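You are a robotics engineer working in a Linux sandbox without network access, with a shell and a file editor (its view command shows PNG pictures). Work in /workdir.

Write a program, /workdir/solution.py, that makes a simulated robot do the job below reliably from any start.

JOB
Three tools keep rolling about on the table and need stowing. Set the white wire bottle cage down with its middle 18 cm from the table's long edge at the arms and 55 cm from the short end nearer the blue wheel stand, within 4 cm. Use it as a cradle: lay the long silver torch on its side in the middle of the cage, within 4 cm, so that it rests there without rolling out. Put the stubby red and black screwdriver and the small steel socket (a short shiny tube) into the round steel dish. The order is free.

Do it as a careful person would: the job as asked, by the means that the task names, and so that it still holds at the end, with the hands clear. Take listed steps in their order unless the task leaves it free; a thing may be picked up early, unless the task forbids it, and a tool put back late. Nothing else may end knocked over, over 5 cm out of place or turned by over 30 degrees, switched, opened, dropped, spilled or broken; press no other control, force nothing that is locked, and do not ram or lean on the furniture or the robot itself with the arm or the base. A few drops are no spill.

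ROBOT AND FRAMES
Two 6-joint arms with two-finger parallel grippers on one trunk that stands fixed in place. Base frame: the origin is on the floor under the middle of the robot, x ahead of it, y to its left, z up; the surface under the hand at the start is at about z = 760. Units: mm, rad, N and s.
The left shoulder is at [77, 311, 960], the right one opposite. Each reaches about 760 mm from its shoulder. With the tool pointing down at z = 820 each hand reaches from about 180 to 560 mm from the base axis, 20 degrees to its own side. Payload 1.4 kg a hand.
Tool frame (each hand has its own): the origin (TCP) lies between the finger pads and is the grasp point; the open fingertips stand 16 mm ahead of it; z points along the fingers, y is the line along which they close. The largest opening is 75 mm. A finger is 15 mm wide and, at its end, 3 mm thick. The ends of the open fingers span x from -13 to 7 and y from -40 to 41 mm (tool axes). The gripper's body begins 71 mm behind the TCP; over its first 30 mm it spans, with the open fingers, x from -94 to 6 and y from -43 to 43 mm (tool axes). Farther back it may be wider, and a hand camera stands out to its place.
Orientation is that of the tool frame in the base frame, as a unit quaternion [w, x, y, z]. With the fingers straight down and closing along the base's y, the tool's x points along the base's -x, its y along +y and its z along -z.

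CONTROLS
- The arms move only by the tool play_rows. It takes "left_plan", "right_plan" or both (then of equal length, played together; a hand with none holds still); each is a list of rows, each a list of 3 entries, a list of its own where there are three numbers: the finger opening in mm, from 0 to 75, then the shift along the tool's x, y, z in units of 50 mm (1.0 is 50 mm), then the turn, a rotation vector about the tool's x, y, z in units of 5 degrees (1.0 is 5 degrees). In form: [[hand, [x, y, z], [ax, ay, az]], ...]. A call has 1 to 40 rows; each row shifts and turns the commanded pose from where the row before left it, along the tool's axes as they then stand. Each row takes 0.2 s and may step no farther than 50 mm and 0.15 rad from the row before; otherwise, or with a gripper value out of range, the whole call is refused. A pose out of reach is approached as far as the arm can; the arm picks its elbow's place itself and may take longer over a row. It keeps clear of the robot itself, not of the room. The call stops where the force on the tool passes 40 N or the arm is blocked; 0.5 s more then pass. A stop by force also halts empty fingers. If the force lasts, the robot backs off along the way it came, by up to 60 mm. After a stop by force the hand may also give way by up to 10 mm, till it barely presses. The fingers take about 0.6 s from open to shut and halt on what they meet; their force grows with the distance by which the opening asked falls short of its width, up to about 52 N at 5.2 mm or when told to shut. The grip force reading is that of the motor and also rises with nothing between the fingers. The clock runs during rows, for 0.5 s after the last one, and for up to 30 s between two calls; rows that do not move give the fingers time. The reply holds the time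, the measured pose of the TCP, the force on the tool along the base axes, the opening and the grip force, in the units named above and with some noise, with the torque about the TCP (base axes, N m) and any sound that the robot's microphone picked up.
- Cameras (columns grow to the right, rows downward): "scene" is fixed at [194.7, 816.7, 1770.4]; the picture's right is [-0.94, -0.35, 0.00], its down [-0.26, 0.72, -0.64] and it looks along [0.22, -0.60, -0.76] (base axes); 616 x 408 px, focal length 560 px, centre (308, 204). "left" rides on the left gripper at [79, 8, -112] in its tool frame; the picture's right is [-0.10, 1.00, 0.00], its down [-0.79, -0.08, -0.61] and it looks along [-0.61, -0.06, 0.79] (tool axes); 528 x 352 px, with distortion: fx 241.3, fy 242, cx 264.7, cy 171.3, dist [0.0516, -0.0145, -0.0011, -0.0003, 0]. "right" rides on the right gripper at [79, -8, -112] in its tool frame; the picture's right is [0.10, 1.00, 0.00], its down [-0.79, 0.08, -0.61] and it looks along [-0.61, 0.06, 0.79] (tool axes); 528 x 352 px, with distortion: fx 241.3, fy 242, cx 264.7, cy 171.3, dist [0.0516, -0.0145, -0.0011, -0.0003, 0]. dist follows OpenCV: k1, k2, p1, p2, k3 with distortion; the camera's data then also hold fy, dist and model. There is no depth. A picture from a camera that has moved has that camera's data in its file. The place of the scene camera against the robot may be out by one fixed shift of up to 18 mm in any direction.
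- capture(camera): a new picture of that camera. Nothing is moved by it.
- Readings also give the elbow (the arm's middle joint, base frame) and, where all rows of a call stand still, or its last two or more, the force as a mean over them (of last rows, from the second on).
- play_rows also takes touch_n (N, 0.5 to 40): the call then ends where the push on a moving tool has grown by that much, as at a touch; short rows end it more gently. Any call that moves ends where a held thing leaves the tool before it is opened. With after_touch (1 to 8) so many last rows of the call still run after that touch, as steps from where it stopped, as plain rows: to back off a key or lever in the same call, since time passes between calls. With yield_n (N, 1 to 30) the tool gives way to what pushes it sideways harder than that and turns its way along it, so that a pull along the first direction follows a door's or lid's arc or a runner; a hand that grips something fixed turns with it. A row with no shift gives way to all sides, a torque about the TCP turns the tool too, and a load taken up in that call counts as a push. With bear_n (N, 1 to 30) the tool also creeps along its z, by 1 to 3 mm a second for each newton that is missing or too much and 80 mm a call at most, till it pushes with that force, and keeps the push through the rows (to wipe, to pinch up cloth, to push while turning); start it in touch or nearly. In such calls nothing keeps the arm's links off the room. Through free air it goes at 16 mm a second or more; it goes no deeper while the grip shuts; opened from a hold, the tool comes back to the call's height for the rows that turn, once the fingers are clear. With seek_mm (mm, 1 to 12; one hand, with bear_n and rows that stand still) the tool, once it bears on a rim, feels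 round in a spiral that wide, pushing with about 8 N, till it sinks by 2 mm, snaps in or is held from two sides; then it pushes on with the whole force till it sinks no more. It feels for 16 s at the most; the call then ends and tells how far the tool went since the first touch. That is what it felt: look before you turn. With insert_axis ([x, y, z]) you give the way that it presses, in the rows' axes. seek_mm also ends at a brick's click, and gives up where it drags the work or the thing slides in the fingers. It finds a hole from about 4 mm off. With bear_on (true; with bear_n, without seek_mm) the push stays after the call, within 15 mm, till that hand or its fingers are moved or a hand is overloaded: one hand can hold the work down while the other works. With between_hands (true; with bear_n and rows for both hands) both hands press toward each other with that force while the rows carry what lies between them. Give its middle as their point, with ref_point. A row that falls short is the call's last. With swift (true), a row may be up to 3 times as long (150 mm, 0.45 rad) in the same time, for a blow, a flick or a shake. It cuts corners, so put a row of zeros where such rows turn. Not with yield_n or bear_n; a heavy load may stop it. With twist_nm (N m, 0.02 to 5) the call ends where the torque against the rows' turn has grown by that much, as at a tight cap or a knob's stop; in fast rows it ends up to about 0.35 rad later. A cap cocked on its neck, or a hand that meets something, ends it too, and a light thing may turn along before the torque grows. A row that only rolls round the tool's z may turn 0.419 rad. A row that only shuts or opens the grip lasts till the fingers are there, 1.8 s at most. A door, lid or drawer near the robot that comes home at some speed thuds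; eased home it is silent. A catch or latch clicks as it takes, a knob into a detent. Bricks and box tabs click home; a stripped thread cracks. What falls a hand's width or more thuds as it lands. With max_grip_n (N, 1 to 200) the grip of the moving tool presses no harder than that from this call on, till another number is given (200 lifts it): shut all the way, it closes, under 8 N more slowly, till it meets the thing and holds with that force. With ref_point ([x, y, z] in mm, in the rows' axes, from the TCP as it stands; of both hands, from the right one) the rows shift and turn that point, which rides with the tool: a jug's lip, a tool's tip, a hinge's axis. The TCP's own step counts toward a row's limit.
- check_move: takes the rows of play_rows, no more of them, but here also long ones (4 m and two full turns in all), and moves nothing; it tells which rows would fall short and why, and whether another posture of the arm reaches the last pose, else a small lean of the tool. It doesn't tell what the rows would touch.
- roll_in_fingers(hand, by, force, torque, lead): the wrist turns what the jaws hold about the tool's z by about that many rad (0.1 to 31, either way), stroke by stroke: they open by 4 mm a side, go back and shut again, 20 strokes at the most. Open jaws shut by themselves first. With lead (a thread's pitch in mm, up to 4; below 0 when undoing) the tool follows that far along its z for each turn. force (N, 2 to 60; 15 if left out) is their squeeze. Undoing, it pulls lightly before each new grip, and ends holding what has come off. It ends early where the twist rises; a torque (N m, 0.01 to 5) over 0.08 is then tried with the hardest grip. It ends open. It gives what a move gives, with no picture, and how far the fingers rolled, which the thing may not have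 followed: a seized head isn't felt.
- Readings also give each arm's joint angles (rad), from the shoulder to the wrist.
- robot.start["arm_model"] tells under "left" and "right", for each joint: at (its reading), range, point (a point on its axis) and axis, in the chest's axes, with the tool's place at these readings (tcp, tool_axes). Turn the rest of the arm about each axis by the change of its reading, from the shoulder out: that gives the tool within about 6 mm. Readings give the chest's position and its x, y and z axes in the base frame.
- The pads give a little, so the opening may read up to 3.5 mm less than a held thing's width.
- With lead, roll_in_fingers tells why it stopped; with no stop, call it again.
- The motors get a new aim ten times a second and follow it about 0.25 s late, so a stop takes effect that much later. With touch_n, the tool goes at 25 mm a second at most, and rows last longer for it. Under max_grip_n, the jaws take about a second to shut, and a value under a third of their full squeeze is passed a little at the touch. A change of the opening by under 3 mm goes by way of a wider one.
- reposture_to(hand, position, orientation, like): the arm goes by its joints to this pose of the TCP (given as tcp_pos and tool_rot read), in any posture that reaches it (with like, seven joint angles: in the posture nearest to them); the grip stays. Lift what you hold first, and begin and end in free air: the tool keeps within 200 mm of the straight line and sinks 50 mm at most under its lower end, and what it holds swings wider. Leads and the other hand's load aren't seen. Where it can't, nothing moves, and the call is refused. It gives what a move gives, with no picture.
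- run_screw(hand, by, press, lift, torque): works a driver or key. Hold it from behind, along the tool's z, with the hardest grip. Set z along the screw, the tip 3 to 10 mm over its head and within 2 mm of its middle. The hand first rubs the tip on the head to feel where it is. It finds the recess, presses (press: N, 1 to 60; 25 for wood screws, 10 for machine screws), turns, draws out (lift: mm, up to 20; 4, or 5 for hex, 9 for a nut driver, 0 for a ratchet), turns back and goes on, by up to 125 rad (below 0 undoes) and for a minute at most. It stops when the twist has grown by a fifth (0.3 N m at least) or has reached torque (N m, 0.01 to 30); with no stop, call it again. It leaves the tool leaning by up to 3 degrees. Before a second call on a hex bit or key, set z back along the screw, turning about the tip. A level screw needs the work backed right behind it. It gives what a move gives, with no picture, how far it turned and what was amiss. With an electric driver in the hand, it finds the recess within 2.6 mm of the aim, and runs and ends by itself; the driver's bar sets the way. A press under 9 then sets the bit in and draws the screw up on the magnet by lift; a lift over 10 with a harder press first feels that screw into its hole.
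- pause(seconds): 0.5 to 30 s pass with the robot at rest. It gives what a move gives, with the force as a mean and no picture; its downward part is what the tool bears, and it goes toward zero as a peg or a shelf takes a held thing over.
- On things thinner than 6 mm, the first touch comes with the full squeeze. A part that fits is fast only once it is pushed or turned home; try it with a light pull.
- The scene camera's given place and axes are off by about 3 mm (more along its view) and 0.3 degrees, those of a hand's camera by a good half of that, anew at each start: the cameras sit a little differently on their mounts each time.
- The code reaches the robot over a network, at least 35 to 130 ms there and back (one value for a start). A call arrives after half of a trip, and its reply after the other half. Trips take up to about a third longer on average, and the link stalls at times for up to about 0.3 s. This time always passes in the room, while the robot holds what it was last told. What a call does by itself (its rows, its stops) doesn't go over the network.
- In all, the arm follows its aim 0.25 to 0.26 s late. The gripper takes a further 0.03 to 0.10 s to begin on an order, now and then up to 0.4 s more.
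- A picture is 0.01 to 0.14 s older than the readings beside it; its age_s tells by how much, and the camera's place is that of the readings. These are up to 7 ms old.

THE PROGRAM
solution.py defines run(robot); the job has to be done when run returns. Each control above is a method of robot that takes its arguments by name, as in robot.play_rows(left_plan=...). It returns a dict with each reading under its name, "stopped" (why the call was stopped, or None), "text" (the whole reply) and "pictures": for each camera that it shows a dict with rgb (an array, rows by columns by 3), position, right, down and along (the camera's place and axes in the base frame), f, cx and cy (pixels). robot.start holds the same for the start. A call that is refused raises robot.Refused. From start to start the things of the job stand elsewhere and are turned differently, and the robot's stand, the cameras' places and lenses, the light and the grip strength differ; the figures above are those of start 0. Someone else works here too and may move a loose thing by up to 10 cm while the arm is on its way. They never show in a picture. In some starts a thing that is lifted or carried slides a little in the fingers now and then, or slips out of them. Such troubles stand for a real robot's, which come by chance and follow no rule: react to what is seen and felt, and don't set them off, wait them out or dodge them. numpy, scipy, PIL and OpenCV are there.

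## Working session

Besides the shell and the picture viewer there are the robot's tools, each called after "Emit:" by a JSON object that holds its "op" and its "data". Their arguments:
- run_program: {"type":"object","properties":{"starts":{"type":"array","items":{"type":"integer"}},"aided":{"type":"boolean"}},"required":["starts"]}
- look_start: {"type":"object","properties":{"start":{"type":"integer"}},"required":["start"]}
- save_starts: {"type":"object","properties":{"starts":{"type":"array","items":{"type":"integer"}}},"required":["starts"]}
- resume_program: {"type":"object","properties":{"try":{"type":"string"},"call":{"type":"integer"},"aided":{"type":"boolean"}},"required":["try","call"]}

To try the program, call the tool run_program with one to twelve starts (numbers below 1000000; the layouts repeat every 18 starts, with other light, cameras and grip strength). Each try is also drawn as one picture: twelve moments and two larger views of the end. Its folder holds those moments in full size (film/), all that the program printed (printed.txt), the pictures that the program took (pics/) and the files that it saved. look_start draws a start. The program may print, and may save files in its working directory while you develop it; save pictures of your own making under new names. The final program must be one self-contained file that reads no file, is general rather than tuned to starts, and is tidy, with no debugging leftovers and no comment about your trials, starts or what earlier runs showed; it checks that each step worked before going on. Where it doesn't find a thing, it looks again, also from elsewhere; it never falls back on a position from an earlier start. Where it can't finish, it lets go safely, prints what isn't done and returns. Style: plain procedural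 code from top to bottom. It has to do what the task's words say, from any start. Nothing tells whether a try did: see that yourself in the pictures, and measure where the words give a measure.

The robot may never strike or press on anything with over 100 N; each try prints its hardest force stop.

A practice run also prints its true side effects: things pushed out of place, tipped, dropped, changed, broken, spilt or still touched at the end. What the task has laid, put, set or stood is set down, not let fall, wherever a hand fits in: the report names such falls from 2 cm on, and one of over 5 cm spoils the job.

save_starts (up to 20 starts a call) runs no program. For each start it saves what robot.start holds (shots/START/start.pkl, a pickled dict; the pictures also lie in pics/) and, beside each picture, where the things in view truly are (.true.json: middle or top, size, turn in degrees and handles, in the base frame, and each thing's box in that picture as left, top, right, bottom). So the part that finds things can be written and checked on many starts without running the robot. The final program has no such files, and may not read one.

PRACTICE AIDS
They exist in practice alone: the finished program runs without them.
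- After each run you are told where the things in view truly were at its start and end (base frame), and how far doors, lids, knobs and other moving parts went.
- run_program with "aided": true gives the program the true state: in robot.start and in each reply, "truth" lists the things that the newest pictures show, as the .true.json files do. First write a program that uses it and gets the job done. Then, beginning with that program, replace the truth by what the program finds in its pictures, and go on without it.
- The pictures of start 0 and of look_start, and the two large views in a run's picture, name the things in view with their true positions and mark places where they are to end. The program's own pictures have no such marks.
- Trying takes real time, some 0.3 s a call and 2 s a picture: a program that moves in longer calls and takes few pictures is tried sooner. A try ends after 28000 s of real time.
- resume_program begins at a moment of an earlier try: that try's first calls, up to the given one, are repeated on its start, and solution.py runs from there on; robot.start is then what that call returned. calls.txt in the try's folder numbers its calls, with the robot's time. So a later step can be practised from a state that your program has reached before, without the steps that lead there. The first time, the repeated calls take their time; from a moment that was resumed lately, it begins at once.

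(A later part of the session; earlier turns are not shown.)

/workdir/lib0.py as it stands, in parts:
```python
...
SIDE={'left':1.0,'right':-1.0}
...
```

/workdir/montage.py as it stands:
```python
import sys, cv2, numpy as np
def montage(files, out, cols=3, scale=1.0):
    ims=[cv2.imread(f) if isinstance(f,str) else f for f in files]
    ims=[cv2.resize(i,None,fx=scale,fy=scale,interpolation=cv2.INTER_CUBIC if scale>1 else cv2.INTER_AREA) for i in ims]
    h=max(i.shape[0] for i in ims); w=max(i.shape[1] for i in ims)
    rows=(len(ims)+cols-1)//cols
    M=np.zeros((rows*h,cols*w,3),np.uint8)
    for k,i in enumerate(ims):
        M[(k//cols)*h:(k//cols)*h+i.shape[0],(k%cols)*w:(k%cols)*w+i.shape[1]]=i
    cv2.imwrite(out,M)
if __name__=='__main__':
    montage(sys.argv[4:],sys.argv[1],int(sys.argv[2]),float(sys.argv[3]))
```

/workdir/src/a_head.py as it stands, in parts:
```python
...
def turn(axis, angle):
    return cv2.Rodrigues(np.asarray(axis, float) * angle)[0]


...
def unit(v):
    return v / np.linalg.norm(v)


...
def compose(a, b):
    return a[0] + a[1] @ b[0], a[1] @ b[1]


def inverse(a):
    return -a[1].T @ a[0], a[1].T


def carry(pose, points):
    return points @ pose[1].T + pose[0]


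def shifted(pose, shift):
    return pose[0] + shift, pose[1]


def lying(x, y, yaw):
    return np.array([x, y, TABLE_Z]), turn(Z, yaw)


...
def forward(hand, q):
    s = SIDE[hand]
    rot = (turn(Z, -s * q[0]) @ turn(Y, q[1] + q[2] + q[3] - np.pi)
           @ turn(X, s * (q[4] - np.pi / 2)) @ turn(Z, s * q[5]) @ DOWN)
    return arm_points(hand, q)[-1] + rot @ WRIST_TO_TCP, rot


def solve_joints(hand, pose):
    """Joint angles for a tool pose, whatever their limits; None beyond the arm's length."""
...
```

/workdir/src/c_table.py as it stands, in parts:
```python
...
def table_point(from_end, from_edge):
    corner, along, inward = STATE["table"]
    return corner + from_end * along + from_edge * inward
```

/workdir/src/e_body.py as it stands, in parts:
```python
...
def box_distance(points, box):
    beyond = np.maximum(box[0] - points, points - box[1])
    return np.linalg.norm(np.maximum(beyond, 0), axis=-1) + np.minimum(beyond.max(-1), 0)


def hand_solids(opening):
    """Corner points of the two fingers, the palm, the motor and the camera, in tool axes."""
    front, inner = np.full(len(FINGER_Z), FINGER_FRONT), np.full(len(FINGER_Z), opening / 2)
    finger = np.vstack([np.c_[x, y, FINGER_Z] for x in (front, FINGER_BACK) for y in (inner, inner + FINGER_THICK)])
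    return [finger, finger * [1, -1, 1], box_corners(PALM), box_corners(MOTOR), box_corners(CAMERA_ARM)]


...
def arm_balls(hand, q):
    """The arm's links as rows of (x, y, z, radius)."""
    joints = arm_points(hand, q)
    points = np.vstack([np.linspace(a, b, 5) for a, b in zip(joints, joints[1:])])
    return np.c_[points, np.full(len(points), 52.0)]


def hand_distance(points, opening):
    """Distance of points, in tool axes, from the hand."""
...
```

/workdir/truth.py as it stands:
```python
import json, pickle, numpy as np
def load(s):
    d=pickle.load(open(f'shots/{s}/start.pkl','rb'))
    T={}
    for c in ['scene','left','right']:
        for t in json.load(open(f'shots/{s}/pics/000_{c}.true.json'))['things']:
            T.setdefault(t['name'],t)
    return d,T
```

View /workdir/v/a.png

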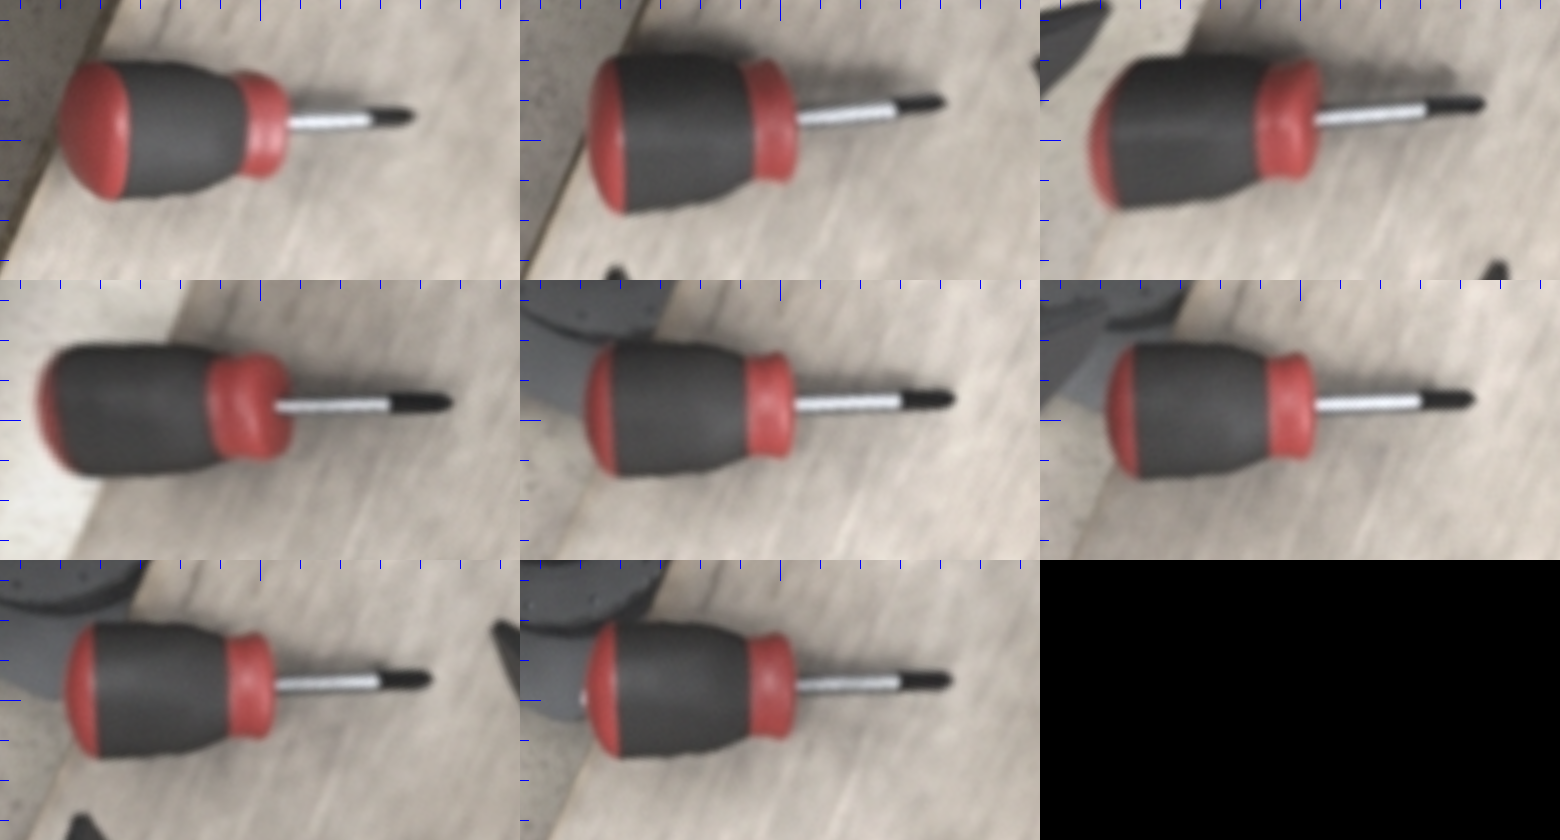

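View /workdir/v/b.png

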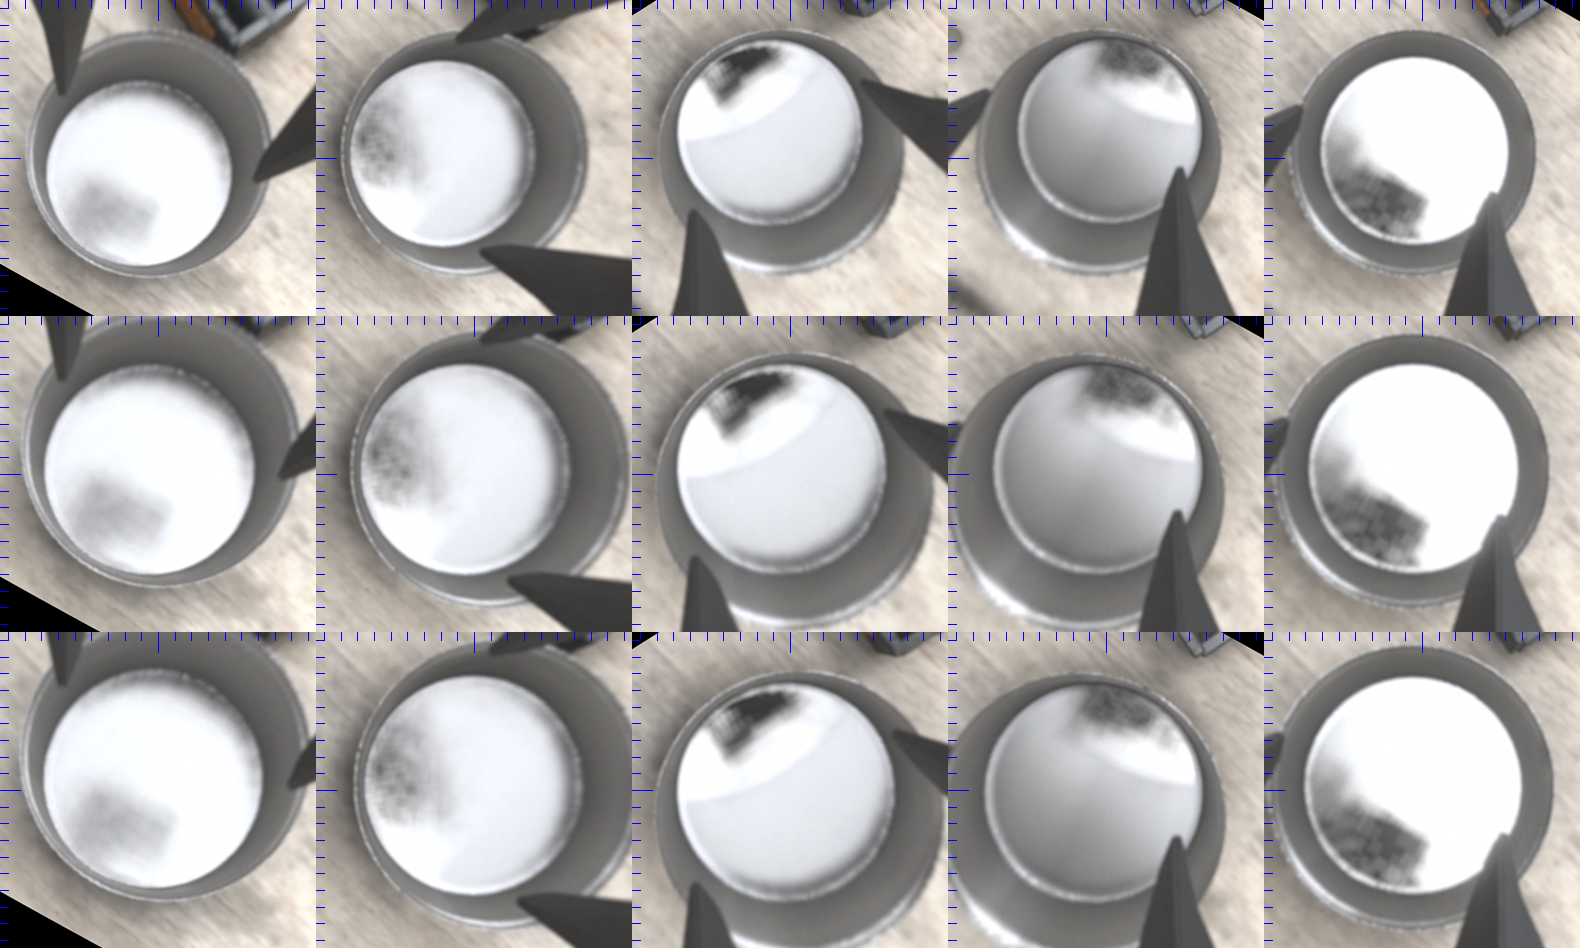

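```bash
cd /workdir
python - <<'E'
from truth import load
import numpy as np
seen={}
for s in range(78):
    d,T=load(s)
    t=T['table front strip']; a=np.radians(t['yaw']); u=np.array([np.cos(a),np.sin(a)]); n=np.array([-u[1],u[0]]); c=np.array(t['top'][:2])-560*u-125*n
    if s<18: print(s,t['yaw'],c.round(),np.round(d['left_tcp_pos']),np.round(d['right_tcp_pos']),np.round(c+550*u+180*n))
    for k,v in T.items():
        if 'foot_top_z' in v:
            p=np.array(v['centre'][:2])-c; seen.setdefault(k,[]).append((p@u,p@n,v['foot_top_z'][1]-760,max(v['size'][:2])))
for k,v in seen.items():
    v=np.array(v); print('%-28s'%k,len(v),'along',v[:,0].min().round(),v[:,0].max().round(),'depth',v[:,1].min().round(),v[:,1].max().round(),'top',v[:,2].max(),'size',v[:,3].max())
E
```

```text
0 -135.0 [842. 502.] [266. 462. 992.] [ 296. -153.  993.] [580. -14.]
1 -135.0 [877. 537.] [255. 473. 992.] [ 312. -121.  994.] [615.  21.]
2 -90.0 [240. 900.] [301. 452. 994.] [272.   2. 994.] [420. 350.]
3 -135.0 [842. 502.] [308. 125. 994.] [ 301. -152.  997.] [580. -14.]
4 -135.0 [842. 502.] [274. 451. 992.] [ 284. -174.  993.] [580. -14.]
5 -135.0 [807. 537.] [299. 145. 994.] [263. -74. 994.] [545.  21.]
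6 -90.0 [190. 900.] [321. 420. 993.] [279.  22. 994.] [370. 350.]
7 -135.0 [806. 537.] [250. 479. 991.] [ 306. -132.  994.] [544.  21.]
8 -135.0 [806. 537.] [253. 477. 992.] [ 307. -132.  994.] [544.  21.]
9 -135.0 [807. 466.] [277. 441. 991.] [ 288. -168.  993.] [545. -50.]
10 -135.0 [877. 466.] [281. 435. 993.] [ 331. -215.  994.] [615. -50.]
11 -135.0 [807. 537.] [248. 480. 992.] [ 256.  -97. 1026.] [545.  21.]
12 -90.0 [240. 900.] [158. 546. 993.] [ 398. -302.  884.] [420. 350.]
13 -135.0 [842. 502.] [260.  83. 994.] [ 288. -170.  993.] [580. -14.]
14 -135.0 [842. 502.] [ 272.  448. 1019.] [ 282. -177.  993.] [580. -14.]
15 -90.0 [240. 900.] [319. 374. 994.] [ 394. -302.  884.] [420. 350.]
16 -135.0 [842. 502.] [308. 128. 994.] [ 290. -166.  993.] [580. -14.]
17 -90.0 [190. 950.] [264. 294. 992.] [271.  23. 993.] [370. 400.]
bottle cage                  78 along 267.0 510.0 depth 57.0 226.0 top 68.0 size 150.0
torch                        78 along 495.0 655.0 depth 23.0 61.0 top 44.0 size 167.0
stubby screwdriver           78 along 751.0 915.0 depth 25.0 122.0 top 33.0 size 95.0
13 mm socket                 78 along 766.0 1026.0 depth 18.0 228.0 top 28.0 size 19.0
steel parts dish             70 along 724.0 782.0 depth 171.0 207.0 top 42.0 size 150.0
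worn brake pad               71 along 892.0 893.0 depth 335.0 336.0 top 10.0 size 66.0
left pedal                   65 along 769.0 771.0 depth 339.0 340.0 top 25.0 size 90.0
16-tooth sprocket            77 along 1010.0 1010.0 depth 339.0 341.0 top 2.0 size 69.0
new brake pad                64 along 894.0 895.0 depth 394.0 395.0 top 10.0 size 66.0
right pedal                  34 along 759.0 761.0 depth 450.0 450.0 top 25.0 size 90.0
tyre lever                   30 along 515.0 589.0 depth 357.0 370.0 top 8.0 size 125.0
bicycle bell                 3 along 415.0 415.0 depth 384.0 384.0 top 44.0 size 83.0
18-tooth sprocket            24 along 1000.0 1001.0 depth 435.0 435.0 top 2.0 size 77.0
jockey wheel                 13 along 1226.0 1226.0 depth 284.0 284.0 top 11.0 size 48.0
gear tray                    13 along 1290.0 1290.0 depth 301.0 301.0 top 34.0 size 200.0
front derailleur             13 along 1326.0 1326.0 depth 296.0 296.0 top 41.0 size 106.0
saddle                       13 along 1520.0 1520.0 depth 289.0 289.0 top 67.0 size 300.0
```

```bash
cd /workdir && cat > src/f_shapes.py <<'E'


# ---------------------------------------------------------------- the things
#
# The torch, the screwdriver and the socket have their own x along their axis, with the origin in
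# the middle. The cage and the dish have theirs on the table under their middle, with z up.

WIRE = 2.5
CAGE_WING = np.array([[-33, 6, 5], [-53, 11.7, 5], [-59.5, 25.6, 14], [-60.6, 37.8, 31.5], [-51.4, 40, 47],
                      [-30, 38.4, 56], [6, 35.8, 62], [41, 33.2, 65.5], [58, 35.4, 62], [69.3, 38.8, 43],
                      [71.5, 31, 21], [62, 14, 5.5], [39, 6, 3], [3, 6, 3], [-30, 6, 4]])
CAGE_TOE = np.array([[-45, 8, 4], [-57, 9, 4], [-67, 8, 14], [-71, 7, 27], [-71, 2, 42.0]])
DISH_FLOOR, DISH_FLOOR_RADIUS, DISH_RIM, DISH_RIM_RADIUS = 14.0, 62.0, 42.0, 73.5
PROFILE = {"torch": np.array([[-83.5, 14.5], [18, 14.5], [40, 22], [83.5, 22]]),
           "screwdriver": np.array([[-47, 6], [-44, 13], [-39, 17], [-20, 16.5], [-5, 13], [5, 13], [7, 2.7], [47, 2.7]]),
           "socket": np.array([[-14, 9.0], [14, 9]])}
RESTS = {"cage": [(np.zeros(3), np.eye(3))],
         "dish": [(np.zeros(3), np.eye(3))],
         "torch": [(19.6 * Z, turn(Y, -0.061))],
         "screwdriver": [(16.5 * Z, np.eye(3))],
         "socket": [(14 * Z, turn(Y, -np.pi / 2)), (9 * Z, np.eye(3))]}
WIDTH = {"cage": 2 * WIRE, "torch": 29.0, "screwdriver": 34.0, "socket": 18.0}


def bent_wire(knots, step):
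    """Points and directions along a wire and along its mirror image in y."""
    length = np.r_[0, np.cumsum(np.linalg.norm(np.diff(knots, axis=0), axis=1))]
    curve, at = CubicSpline(length, knots), np.linspace(0, length[-1], int(length[-1] / step))
    return [np.vstack([part, part * [1, -1, 1]]) for part in (curve(at), curve(at, 1))]


def cage_wires(step):
    return [np.vstack(parts) for parts in zip(bent_wire(CAGE_WING, step), bent_wire(CAGE_TOE, step))]


def circle(radius, count):
    angles = np.arange(count) * 2 * np.pi / count
    return radius * np.c_[np.cos(angles), np.sin(angles), np.zeros(count)]


def skin(name):
    """Points on a thing's surface; on the cage, along the middle of its wires."""
    if name == "cage":
        return cage_wires(4.0)[0]
    if name == "dish":
        wall = np.linspace([DISH_FLOOR_RADIUS, DISH_FLOOR], [DISH_RIM_RADIUS, DISH_RIM], 3)
        return np.vstack([circle(radius, 90) + height * Z for radius, height in wall])
    along, radius = PROFILE[name].T
    return np.vstack([np.roll(circle(np.interp(x, along, radius), 12), 1, axis=1) + x * X
                      for x in np.linspace(along[0], along[-1], int(np.ptp(along) / 6) + 1)])


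SKIN = {name: skin(name) for name in RESTS}


def resting(name, x, y, yaw, rest=0, floor=0.0):
    return shifted(compose(lying(x, y, yaw), RESTS[name][rest]), floor * Z)


def holds(name, pose):
    """Where a thing may be pinched: a point, the line that the fingers close on, and how far
    ahead of the TCP that line is to lie."""
    if name == "cage":
        return [(carry(pose, np.array([x, side * (36.2 - 0.07 * x), 61 + 0.135 * x])),
                 pose[1] @ unit(np.array([1, -0.07 * side, 0.135])), 3.0) for x in (-12, 12) for side in (1, -1)]
    axis = pose[1][:, 0]
    if name == "socket" and abs(axis[2]) > 0.7:
        return [(pose[0], axis, 7.0)]
    at, ahead = {"torch": (-28.0, 6.0), "screwdriver": (-26.0, 5.0), "socket": (0.0, 10.0)}[name]
    return [(pose[0] + at * axis, axis, ahead)]
E
cat > src/g_plan.py <<'E'


# ---------------------------------------------------------------- clearance and planning

CLUTTER_FROM, CLUTTER_HEIGHT = 300.0, 45.0
PARKED = np.array([-0.6, 0.05, 1.65, 1.44, np.pi / 2, 0.0])
STAND_OFF = 90.0
OPENINGS = {"cage": (32.0, 20.0), "torch": (62.0, 48.0, 39.0), "screwdriver": (66.0, 54.0, 46.0),
            "socket": (52.0, 38.0, 28.0)}
RELEASE = {"cage": 22.0, "torch": 37.0, "screwdriver": 44.0, "socket": 28.0}
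HOVER = {"cage": 35.0, "torch": 75.0, "screwdriver": 45.0, "socket": 45.0}
BODY_SKIN = np.vstack([np.stack(np.meshgrid(*[np.linspace(a, b, int((b - a) / 25) + 2) for a, b in box.T]), -1)
                       .reshape(-1, 3) for box in (PALM, MOTOR, CAMERA_ARM)])


def other(hand):
    return "left" if hand == "right" else "right"


def joint_room(hand, q):
    """How far the nearest joint is from its limit; a nearly straight elbow counts as one."""
    if q is None:
        return -1.0
    read = q - STATE["offset"][hand]
    return min((read - JOINT_LOW).min(), (JOINT_HIGH - read).min(), read[2] - FOREARM_BEND - 0.25)


def scenery(things):
    """The things' surfaces as one cloud of points, with its search tree."""
    points = np.vstack([carry(pose, SKIN[name]) for name, pose in things.items()] + [-1000 * Z])
    return points, cKDTree(points)


def known_things(*without):
    return {name: pose for name, pose in STATE["things"].items() if name not in without}


def gaps(hand, q, opening, cloud, rival):
    """Free space round the hand: above the table, to the things, to the robot and to the clutter."""
    tool = forward(hand, q)
    body = carry(tool, BODY_SKIN)
    fingers = carry(tool, np.vstack(hand_solids(opening)[:2]))
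    both, arm = np.vstack([body, fingers]), arm_balls(hand, q)[5:]
    local = carry(inverse(tool), cloud[0][np.linalg.norm(cloud[0] - tool[0] + 50 * tool[1][:, 2], axis=1) < 190])
    robot = min(box_distance(both, BEAM).min(), box_distance(both, MAST).min(),
                (box_distance(arm[:, :3], BEAM) - arm[:, 3]).min(),
                (box_distance(arm[:, :3], MAST) - arm[:, 3]).min(),
                rival.query(np.vstack([both[::4], arm[:, :3]]))[0].min() - 90)
    corner, _, inward = STATE["table"]
    clutter = np.maximum(CLUTTER_FROM - (body[:, :2] - corner) @ inward, body[:, 2] - TABLE_Z - CLUTTER_HEIGHT)
    return np.array([min(fingers[:, 2].min(), body[:, 2].min() - 12) - TABLE_Z,
                     hand_distance(local, opening).min() - WIRE if len(local) else 100.0, robot, clutter.min()])


def arm_tree(hand, q):
    return cKDTree(np.vstack([arm_balls(hand, q)[:, :3], carry(forward(hand, q), BODY_SKIN[::6])]))


def load_gaps(name, pose, cloud):
    """Free space round a thing: above the table, to the other things and to the robot."""
    points = carry(pose, SKIN[name])
    return np.array([points[:, 2].min() - TABLE_Z, cloud[1].query(points[::2], distance_upper_bound=80)[0].min(),
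                     box_distance(points, BEAM).min()]).clip(max=80)


def backed_off(tool, distance):
    return shifted(tool, -distance * tool[1][:, 2])


def posture_cost(hand, tool, rise):
    """How awkward it is to work at a pose and to come and go there; infinite out of reach."""
    room = joint_room(hand, solve_joints(hand, tool))
    if room > 0.06:
        room = min([room] + [joint_room(hand, solve_joints(hand, pose)) + 0.03
                             for pose in (backed_off(tool, STAND_OFF), shifted(tool, rise * Z))])
    if room < 0.06:
        return np.inf
    return np.arccos(-tool[1][2, 2].clip(-1, 1)) ** 2 + 2 * tool[1][2, 1] ** 2 + 8 * max(0.35 - room, 0) ** 2


def crowding_cost(hand, tool, opening, cloud, floor=0.0):
    """How tight it is for the hand at a pose and on its way there; infinite where it would touch."""
    rival = arm_tree(other(hand), PARKED)
    least = np.full(4, np.inf)
    for back in (0.0, 20.0, 50.0, STAND_OFF):
        q = solve_joints(hand, backed_off(tool, back))
        least = np.minimum(least, gaps(hand, q, opening, cloud, rival) - floor * np.eye(4)[0])
        if (least < [1.0, 0.5, 6.0, 0.0]).any():
            return np.inf
    return np.sum([0.4, 3.0, 1.0, 0.5] * np.maximum(1 - least / [5.0, 13.0, 25.0, 20.0], 0) ** 2)


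def grasps(name, pose):
    for point, line, ahead in holds(name, pose):
        across = unit(np.cross(line, Z if abs(line[2]) < 0.7 else X))
        for roll in np.radians(np.arange(0, 360, 12)):
            y = turn(line, roll) @ across
            for pitch in np.radians(np.arange(-60, 61, 10)):
                z = turn(y, pitch) @ unit(y * y[2] - Z + 1e-9)
                if z[2] < -0.4 and abs(y[2]) < 0.9:
                    yield point - ahead * z, np.c_[np.cross(y, z), y, z]


def tool_poses(name, goal, grip):
    """Tool poses that bring a held thing to its goal. A round thing may be spun about its axis."""
    if name not in PROFILE:
        return [compose(goal, inverse(grip))]
    axis, poses = goal[1][:, 0], []
    if abs(axis[2]) > 0.7:
        return [compose((goal[0], turn(axis, a) @ goal[1]), inverse(grip)) for a in np.radians(np.arange(0, 360, 30))]
    closing = compose(goal, inverse(grip))[1][:, 1]
    for across in (unit(np.cross(Z, axis)), unit(np.cross(axis, Z))):
        spin = np.arctan2(np.cross(closing, across) @ axis, closing @ across)
        for lean in (0.0, -0.2, 0.2, -0.45, 0.45):
            poses.append(compose((goal[0], turn(axis, spin + lean) @ goal[1]), inverse(grip)))
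    return [pose for pose in poses if pose[1][2, 2] < -0.4]


def best_place(name, hand, grip, goals, things, bound=np.inf):
    """The cheapest way under the bound to set a held thing down at one of the goals, each a
    pair of cost and pose: (cost, tool pose), or None."""
    options = [(cost + posture_cost(hand, tool, HOVER[name]), tool) for cost, goal in goals if cost < bound
               and np.allclose(abs(goal[1][2, 0]) > 0.7, STATE["upright"].get(name, False))
               for tool in tool_poses(name, goal, grip)]
    others, best = scenery(things)[0], None
    for cost, tool in sorted(options, key=lambda option: option[0]):
        if cost >= bound:
            break
        cloud = np.vstack([others, carry(compose(tool, grip), SKIN[name])]), None
        cost += crowding_cost(hand, tool, RELEASE[name], cloud, DISH_FLOOR * (name in ("screwdriver", "socket")))
        if cost < bound:
            bound, best = cost, (cost, tool)
    return best
E
echo
```

```text
(no output)
```

```bash
cd /workdir && python - <<'E'
s=open('src/g_plan.py').read()
s=s[:s.index('def best_place')]
s=s.replace('''def crowding_cost(hand, tool, opening, cloud, floor=0.0):''','''def crowding_cost(hand, tool, opening, points):''')
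s=s.replace('''    rival = arm_tree(other(hand), PARKED)
    least = np.full(4, np.inf)
    for back in (0.0, 20.0, 50.0, STAND_OFF):
        q = solve_joints(hand, backed_off(tool, back))
        least = np.minimum(least, gaps(hand, q, opening, cloud, rival) - floor * np.eye(4)[0])
        if (least < [1.0, 0.5, 6.0, 0.0]).any():''','''    least = np.full(4, np.inf)
    for back in (0.0, 20.0, 50.0, STAND_OFF):
        q = solve_joints(hand, backed_off(tool, back))
        least = np.minimum(least, gaps(hand, q, opening, points, PARKED_ARM[other(hand)]))
        if (least < [1.0, 0.0, 6.0, 0.0]).any():''')
s=s.replace('''    """The things' surfaces as one cloud of points, with its search tree."""
    points = np.vstack([carry(pose, SKIN[name]) for name, pose in things.items()] + [-1000 * Z])
    return points, cKDTree(points)
''','''    """The things' surfaces as one cloud of points."""
    return np.vstack([carry(pose, SKIN[name]) for name, pose in things.items()] + [-1000 * Z])
''')
s=s.replace('def gaps(hand, q, opening, cloud, rival):','''def in_dish(point):
    dish = STATE["things"].get("dish")
    return dish is not None and np.linalg.norm((point - dish[0])[:2]) < DISH_FLOOR_RADIUS


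def gaps(hand, q, opening, points, rival):''')
s=s.replace('cloud[0][np.linalg.norm(cloud[0] - tool[0]','points[np.linalg.norm(points - tool[0]')
s=s.replace('min(fingers[:, 2].min(), body[:, 2].min() - 12) - TABLE_Z,','min(fingers[:, 2].min() - DISH_FLOOR * in_dish(tool[0]), body[:, 2].min() - 12) - TABLE_Z,')
s=s.replace('''def load_gaps(name, pose, cloud):''','''PARKED_ARM = {hand: arm_tree(hand, PARKED) for hand in SIDE}


def load_gaps(name, pose, tree):''').replace('cloud[1].query','tree.query')
s+='''def pick_options(name):
    """All ways to grasp a thing, cheapest first, each as (cost, hand, tool pose, opening)."""
    points, options = scenery(STATE["things"]), []
    for tool in grasps(name, STATE["things"][name]):
        for hand in SIDE:
            cost = posture_cost(hand, tool, HOVER[name] / 2)
            if cost < np.inf:
                crowding, opening = np.inf, None
                for tried in OPENINGS[name]:
                    found = crowding_cost(hand, tool, tried, points)
                    if found < crowding:
                        crowding, opening = found, tried
                    if crowding < 0.1:
                        break
                if opening:
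                    options.append((cost + crowding, hand, tool, opening))
    return sorted(options, key=lambda option: option[0])


def best_place(name, hand, grip, goals, others, bound=np.inf):
    """The cheapest way under the bound to set a held thing down at one of the goals, which are
    pairs of cost and pose: (cost, tool pose), or None."""
    options = [(cost + posture_cost(hand, tool, HOVER[name]), tool)
               for cost, goal in goals if cost < bound for tool in tool_poses(name, goal, grip)]
    best = None
    for cost, tool in sorted(options, key=lambda option: option[0]):
        if cost >= bound:
            break
        cost += crowding_cost(hand, tool, RELEASE[name], np.vstack([others, carry(compose(tool, grip), SKIN[name])]))
        if cost < bound:
            bound, best = cost, (cost, tool)
    return best


def best_move(name, picks, goals, others, patience=40):
    """The cheapest pick that also allows the thing to be set down: (cost, hand, tool, opening), or None."""
    best, floor = None, min([cost for cost, _ in goals] + [np.inf])
    for cost, hand, tool, opening in picks:
        bound = best[0] if best else np.inf
        if cost + floor >= bound or patience == 0:
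            break
        place = best_place(name, hand, compose(inverse(tool), STATE["things"][name]), goals, others, bound - cost)
        if place:
            best = cost + place[0], hand, tool, opening
        patience -= best is not None
    return best


# ---------------------------------------------------------------- where the things are to go

TORCH_IN_CAGE = np.array([21.0, 0.0, 25.0]), turn(Y, -0.04)
NO_TORCH_WAY = 6.0


def cage_goal():
    return table_point(GOAL_FROM_END, GOAL_FROM_EDGE)


def torch_goals(cage):
    return [(0.0, compose(cage, TORCH_IN_CAGE))]


def torch_move(cage, picks):
    return best_move("torch", picks, torch_goals(cage), scenery({**known_things("torch"), "cage": cage}), 12)


def cage_goals():
    """The cage at its place, turned so that the torch can be laid in afterwards."""
    others = cKDTree(scenery(known_things("cage")))
    picks = pick_options("torch") if "torch" in STATE["things"] else []
    goals = []
    for yaw in np.radians(np.arange(0, 360, 12)):
        spots = []
        for shift in np.vstack([np.zeros(3), circle(20.0, 6)]):
            cage = lying(*(cage_goal() + shift[:2]), yaw)
            gap = load_gaps("cage", cage, others)[1]
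            if gap > 6:
                spots.append((np.linalg.norm(shift) / 20 + 3 * max(1 - gap / 30, 0) ** 2, cage))
        if spots:
            cost, cage = min(spots, key=lambda spot: spot[0])
            move = torch_move(cage, picks)
            goals.append((cost + (min(move[0], NO_TORCH_WAY - 1) if move else NO_TORCH_WAY), cage))
    return goals


def dish_goals(name):
    """Places on the dish's floor, clear of its wall and of what lies in it."""
    middle, others = STATE["things"]["dish"][0], cKDTree(scenery(known_things(name)))
    if name == "screwdriver":
        poses = [resting(name, *(middle + turn(Z, yaw) @ [5, side, 0])[:2], yaw, 0, DISH_FLOOR)
                 for yaw in np.radians(np.arange(0, 360, 20)) for side in (-13, 13)]
    elif abs(STATE["things"][name][1][2, 0]) > 0.7:
        poses = [resting(name, *(middle + shift)[:2], 0, 0, DISH_FLOOR) for shift in circle(29.0, 10)]
    else:
        poses = [resting(name, *(middle + shift)[:2], yaw, 1, DISH_FLOOR)
                 for shift in circle(29.0, 6) for yaw in np.radians(np.arange(0, 360, 45))]
    spaces = [load_gaps(name, pose, others)[1] for pose in poses]
    return [(2 * max(1 - gap / 16, 0) ** 2, pose) for gap, pose in zip(spaces, poses) if gap > 3]


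def goals_of(name):
    if name == "cage":
        return cage_goals()
    return torch_goals(STATE["things"]["cage"]) if name == "torch" else dish_goals(name)
'''
open('src/g_plan.py','w').write(s)
E
cat > dev.py <<'E'
import glob,pickle,time,sys,json
for f in sorted(glob.glob('/workdir/src/*.py')): exec(compile(open(f).read(),f,'exec'))
from montage import montage
from truth import load
np.set_printoptions(precision=2,suppress=True,linewidth=170)
NAMES={'cage':'bottle cage','torch':'torch','screwdriver':'stubby screwdriver','socket':'13 mm socket','dish':'steel parts dish'}
def true_table(t):
    a=np.radians(t['yaw']); u=np.array([np.cos(a),np.sin(a)]); n=np.array([-u[1],u[0]]); return np.array(t['top'][:2])-560*u-125*n,u,n
def true_things(T):
    out={}
    for k,n in NAMES.items():
        if n in T:
            t=T[n]; out[k]=resting(k,*t['centre'][:2],np.radians(t['yaw']),int(k=='socket' and t.get('tilt',0)>45),max(0,t['foot_top_z'][0]-760) if k in PROFILE else 0)
    return out
E
cat > t_plan.py <<'E'
from dev import *
def lean(t): return round(np.degrees(np.arccos(-t[1][2,2]))),round(np.degrees(np.arcsin(t[1][2,1])))
def play(things):
    STATE['things']=things; msg=''
    order=['cage','torch','screwdriver','socket']; n=0
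    while order and n<7:
        name=order[0]; n+=1; t0=time.time()
        goals=goals_of(name); others=scenery(known_things(name)); picks=pick_options(name); mv=best_move(name,picks,goals,others)
        if not mv:
            msg+=f' | {name} FAIL picks {len(picks)} goals {len(goals)}'
            if name=='torch' and picks and n<4: order.insert(0,'cage')
            else: order.pop(0)
            continue
        cost,hand,tool,op=mv; grip=compose(inverse(tool),things[name]); pl=best_place(name,hand,grip,goals,others)
        g0=gaps(hand,solve_joints(hand,tool),op,scenery(things),PARKED_ARM[other(hand)])
        things[name]=compose(pl[1],grip); order.pop(0)
        g1=gaps(hand,solve_joints(hand,pl[1]),RELEASE[name],scenery(things),PARKED_ARM[other(hand)])
        msg+=f' | {name[:4]} {hand[0]} {cost:.1f} {lean(tool)} o{op:.0f} g{g0[1]:.0f},{g0[2]:.0f} > {lean(pl[1])} g{g1[1]:.0f} {time.time()-t0:.0f}s'
    return msg
if __name__=='__main__':
  for s in range(int(sys.argv[1]),int(sys.argv[2])):
    T={}
    for k in range(s,78,18): T={**load(k)[1],**T}
    STATE.update(offset={h:np.zeros(6) for h in SIDE},table=true_table(T['table front strip']))
    print(s,play(true_things(T)),flush=True)
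E
export OMP_NUM_THREADS=1; (python t_plan.py 0 9 > v/p1.txt 2>&1 & python t_plan.py 9 18 > v/p2.txt 2>&1; wait); cat v/p1.txt v/p2.txt
```

```text
0  | cage l 8.4 (38, 24) o32 g13,180 > (38, 24) g8 2s | torch FAIL picks 36 goals 1 | cage r 6.9 (23, -12) o32 g13,183 > (23, -12) g8 3s | torch FAIL picks 36 goals 1 | scre r 2.0 (10, 0) o66 g14,45 > (10, 0) g3 2s | sock r 1.9 (0, 0) o52 g15,104 > (0, 0) g3 4s
1  | cage l 8.8 (37, 36) o32 g12,176 > (37, 36) g8 2s | torch FAIL picks 21 goals 1 | cage l 7.4 (24, 24) o32 g13,173 > (24, 24) g8 3s | torch FAIL picks 21 goals 1 | scre r 1.9 (0, 0) o66 g14,39 > (0, 0) g3 1s | sock r 2.0 (10, 0) o52 g15,42 > (10, 0) g3 3s
2  | cage l 2.9 (10, 0) o32 g13,201 > (10, 0) g8 4s | torc l 2.4 (10, 0) o62 g14,33 > (9, 0) g1 1s | scre l 1.9 (0, 0) o66 g14,19 > (0, 0) g3 3s | sock l 2.0 (10, 0) o52 g15,37 > (10, 0) g3 2s
3  | cage l 5.0 (38, -24) o32 g13,187 > (38, -24) g8 2s | torc r 3.1 (30, 0) o62 g14,139 > (29, 0) g1 1s | scre r 1.9 (0, 0) o66 g14,31 > (0, 0) g3 2s | sock r 1.9 (0, 0) o52 g15,44 > (0, 0) g3 3s
4  | cage l 4.5 (30, 0) o32 g13,216 > (30, 0) g8 2s | torc l 3.5 (40, 0) o62 g14,124 > (39, 0) g1 0s | scre r 1.9 (0, 0) o66 g14,31 > (0, 0) g3 2s | sock r 1.8 (0, 0) o52 g15,155 > (0, 0) g3 3s
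5  | cage l 4.1 (15, 12) o32 g13,203 > (15, 12) g8 3s | torc l 2.9 (30, 0) o62 g14,117 > (29, 0) g1 1s | scre r 1.9 (0, 0) o66 g14,22 > (0, 0) g3 2s | sock r 2.3 (10, 0) o52 g15,10 > (10, 0) g3 2s
6  | cage l 4.1 (0, 0) o32 g13,158 > (0, 0) g8 4s | torc l 3.7 (16, -12) o48 g7,10 > (9, 0) g1 0s | scre l 4.2 (0, 0) o46 g4,9 > (0, 0) g3 1s | sock l 1.9 (0, 0) o52 g15,21 > (0, 0) g3 2s
7  | cage l 4.3 (24, -24) o32 g13,191 > (24, -24) g8 2s | torc r 2.9 (30, 0) o62 g14,136 > (29, 0) g1 0s | scre r 2.1 (0, 0) o66 g14,14 > (0, 0) g3 1s | sock r 2.1 (10, 0) o52 g15,18 > (10, 0) g3 2s
8  | cage l 4.4 (23, 12) o32 g13,174 > (23, 12) g8 2s | torc r 2.9 (30, 0) o62 g14,142 > (29, 0) g1 0s | scre r 2.5 (10, 0) o66 g14,7 > (10, 0) g3 1s | sock r 2.2 (10, 0) o52 g15,14 > (10, 0) g3 2s
9  | cage l 5.5 (51, 12) o32 g13,164 > (51, 12) g8 2s | torc r 2.9 (30, 0) o62 g14,133 > (29, 0) g1 0s | scre r 2.1 (10, 0) o66 g10,21 > (10, 0) g3 1s | sock r 2.0 (10, 0) o52 g13,76 > (10, 0) g3 4s
10  | cage l 7.6 (24, 24) o32 g13,181 > (24, 24) g8 2s | torch FAIL picks 27 goals 1 | cage r 7.0 (30, 0) o32 g13,182 > (30, 0) g8 2s | torch FAIL picks 27 goals 1 | scre r 2.7 (0, 0) o66 g9,120 > (0, 0) g3 2s | sock r 1.9 (0, 0) o52 g15,147 > (0, 0) g3 4s
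11  | cage l 5.7 (15, 12) o32 g13,214 > (15, 12) g8 3s | torc l 5.2 (32, -12) o39 g3,197 > (29, 0) g2 1s | scre r 2.5 (10, 0) o54 g8,22 > (10, 0) g3 1s | sock r 1.9 (0, 0) o52 g15,46 > (0, 0) g3 4s
12  | cage l 2.9 (10, 0) o32 g13,200 > (10, 0) g8 4s | torc l 3.1 (12, -12) o62 g14,43 > (1, 0) g1 1s | scre l 2.0 (0, 0) o66 g14,58 > (0, 0) g3 2s | sock l 2.2 (10, 0) o52 g15,145 > (10, 0) g3 2s
13  | cage l 6.8 (15, 12) o32 g13,178 > (15, 12) g8 3s | torch FAIL picks 33 goals 1 | cage l 6.9 (15, 12) o32 g13,171 > (15, 12) g8 3s | torch FAIL picks 33 goals 1 | scre r 2.5 (0, 0) o54 g8,95 > (0, 0) g3 2s | sock r 2.0 (0, 0) o52 g15,20 > (0, 0) g3 3s
14  | cage l 7.2 (30, 0) o32 g13,207 > (30, 0) g8 2s | torch FAIL picks 27 goals 1 | cage r 7.0 (23, 12) o32 g13,190 > (23, 12) g8 3s | torch FAIL picks 28 goals 1 | scre r 2.0 (10, 0) o66 g14,20 > (10, 0) g3 1s | sock r 1.9 (0, 0) o52 g15,20 > (0, 0) g3 3s
15  | cage l 2.8 (0, 0) o32 g13,198 > (0, 0) g8 4s | torc l 2.4 (10, 0) o62 g14,44 > (9, 0) g1 0s | scre l 2.0 (0, 0) o66 g14,61 > (0, 0) g3 1s | sock l 2.0 (10, 0) o52 g13,167 > (10, 0) g3 2s
16  | cage l 8.6 (60, 0) o32 g13,169 > (60, 0) g8 1s | torch FAIL picks 20 goals 1 | cage r 6.9 (23, 12) o32 g13,194 > (23, 12) g8 2s | torch FAIL picks 20 goals 1 | scre r 2.0 (10, 0) o66 g14,30 > (10, 0) g3 1s | sock r 1.9 (0, 0) o52 g15,110 > (0, 0) g3 4s
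17  | cage l 2.8 (0, 0) o32 g13,90 > (0, 0) g8 5s | torc l 3.0 (10, 0) o48 g7,29 > (9, 0) g1 1s | scre l 2.1 (0, 0) o66 g14,15 > (0, 0) g3 1s | sock l 1.9 (0, 0) o52 g15,46 > (0, 0) g3 3s
```

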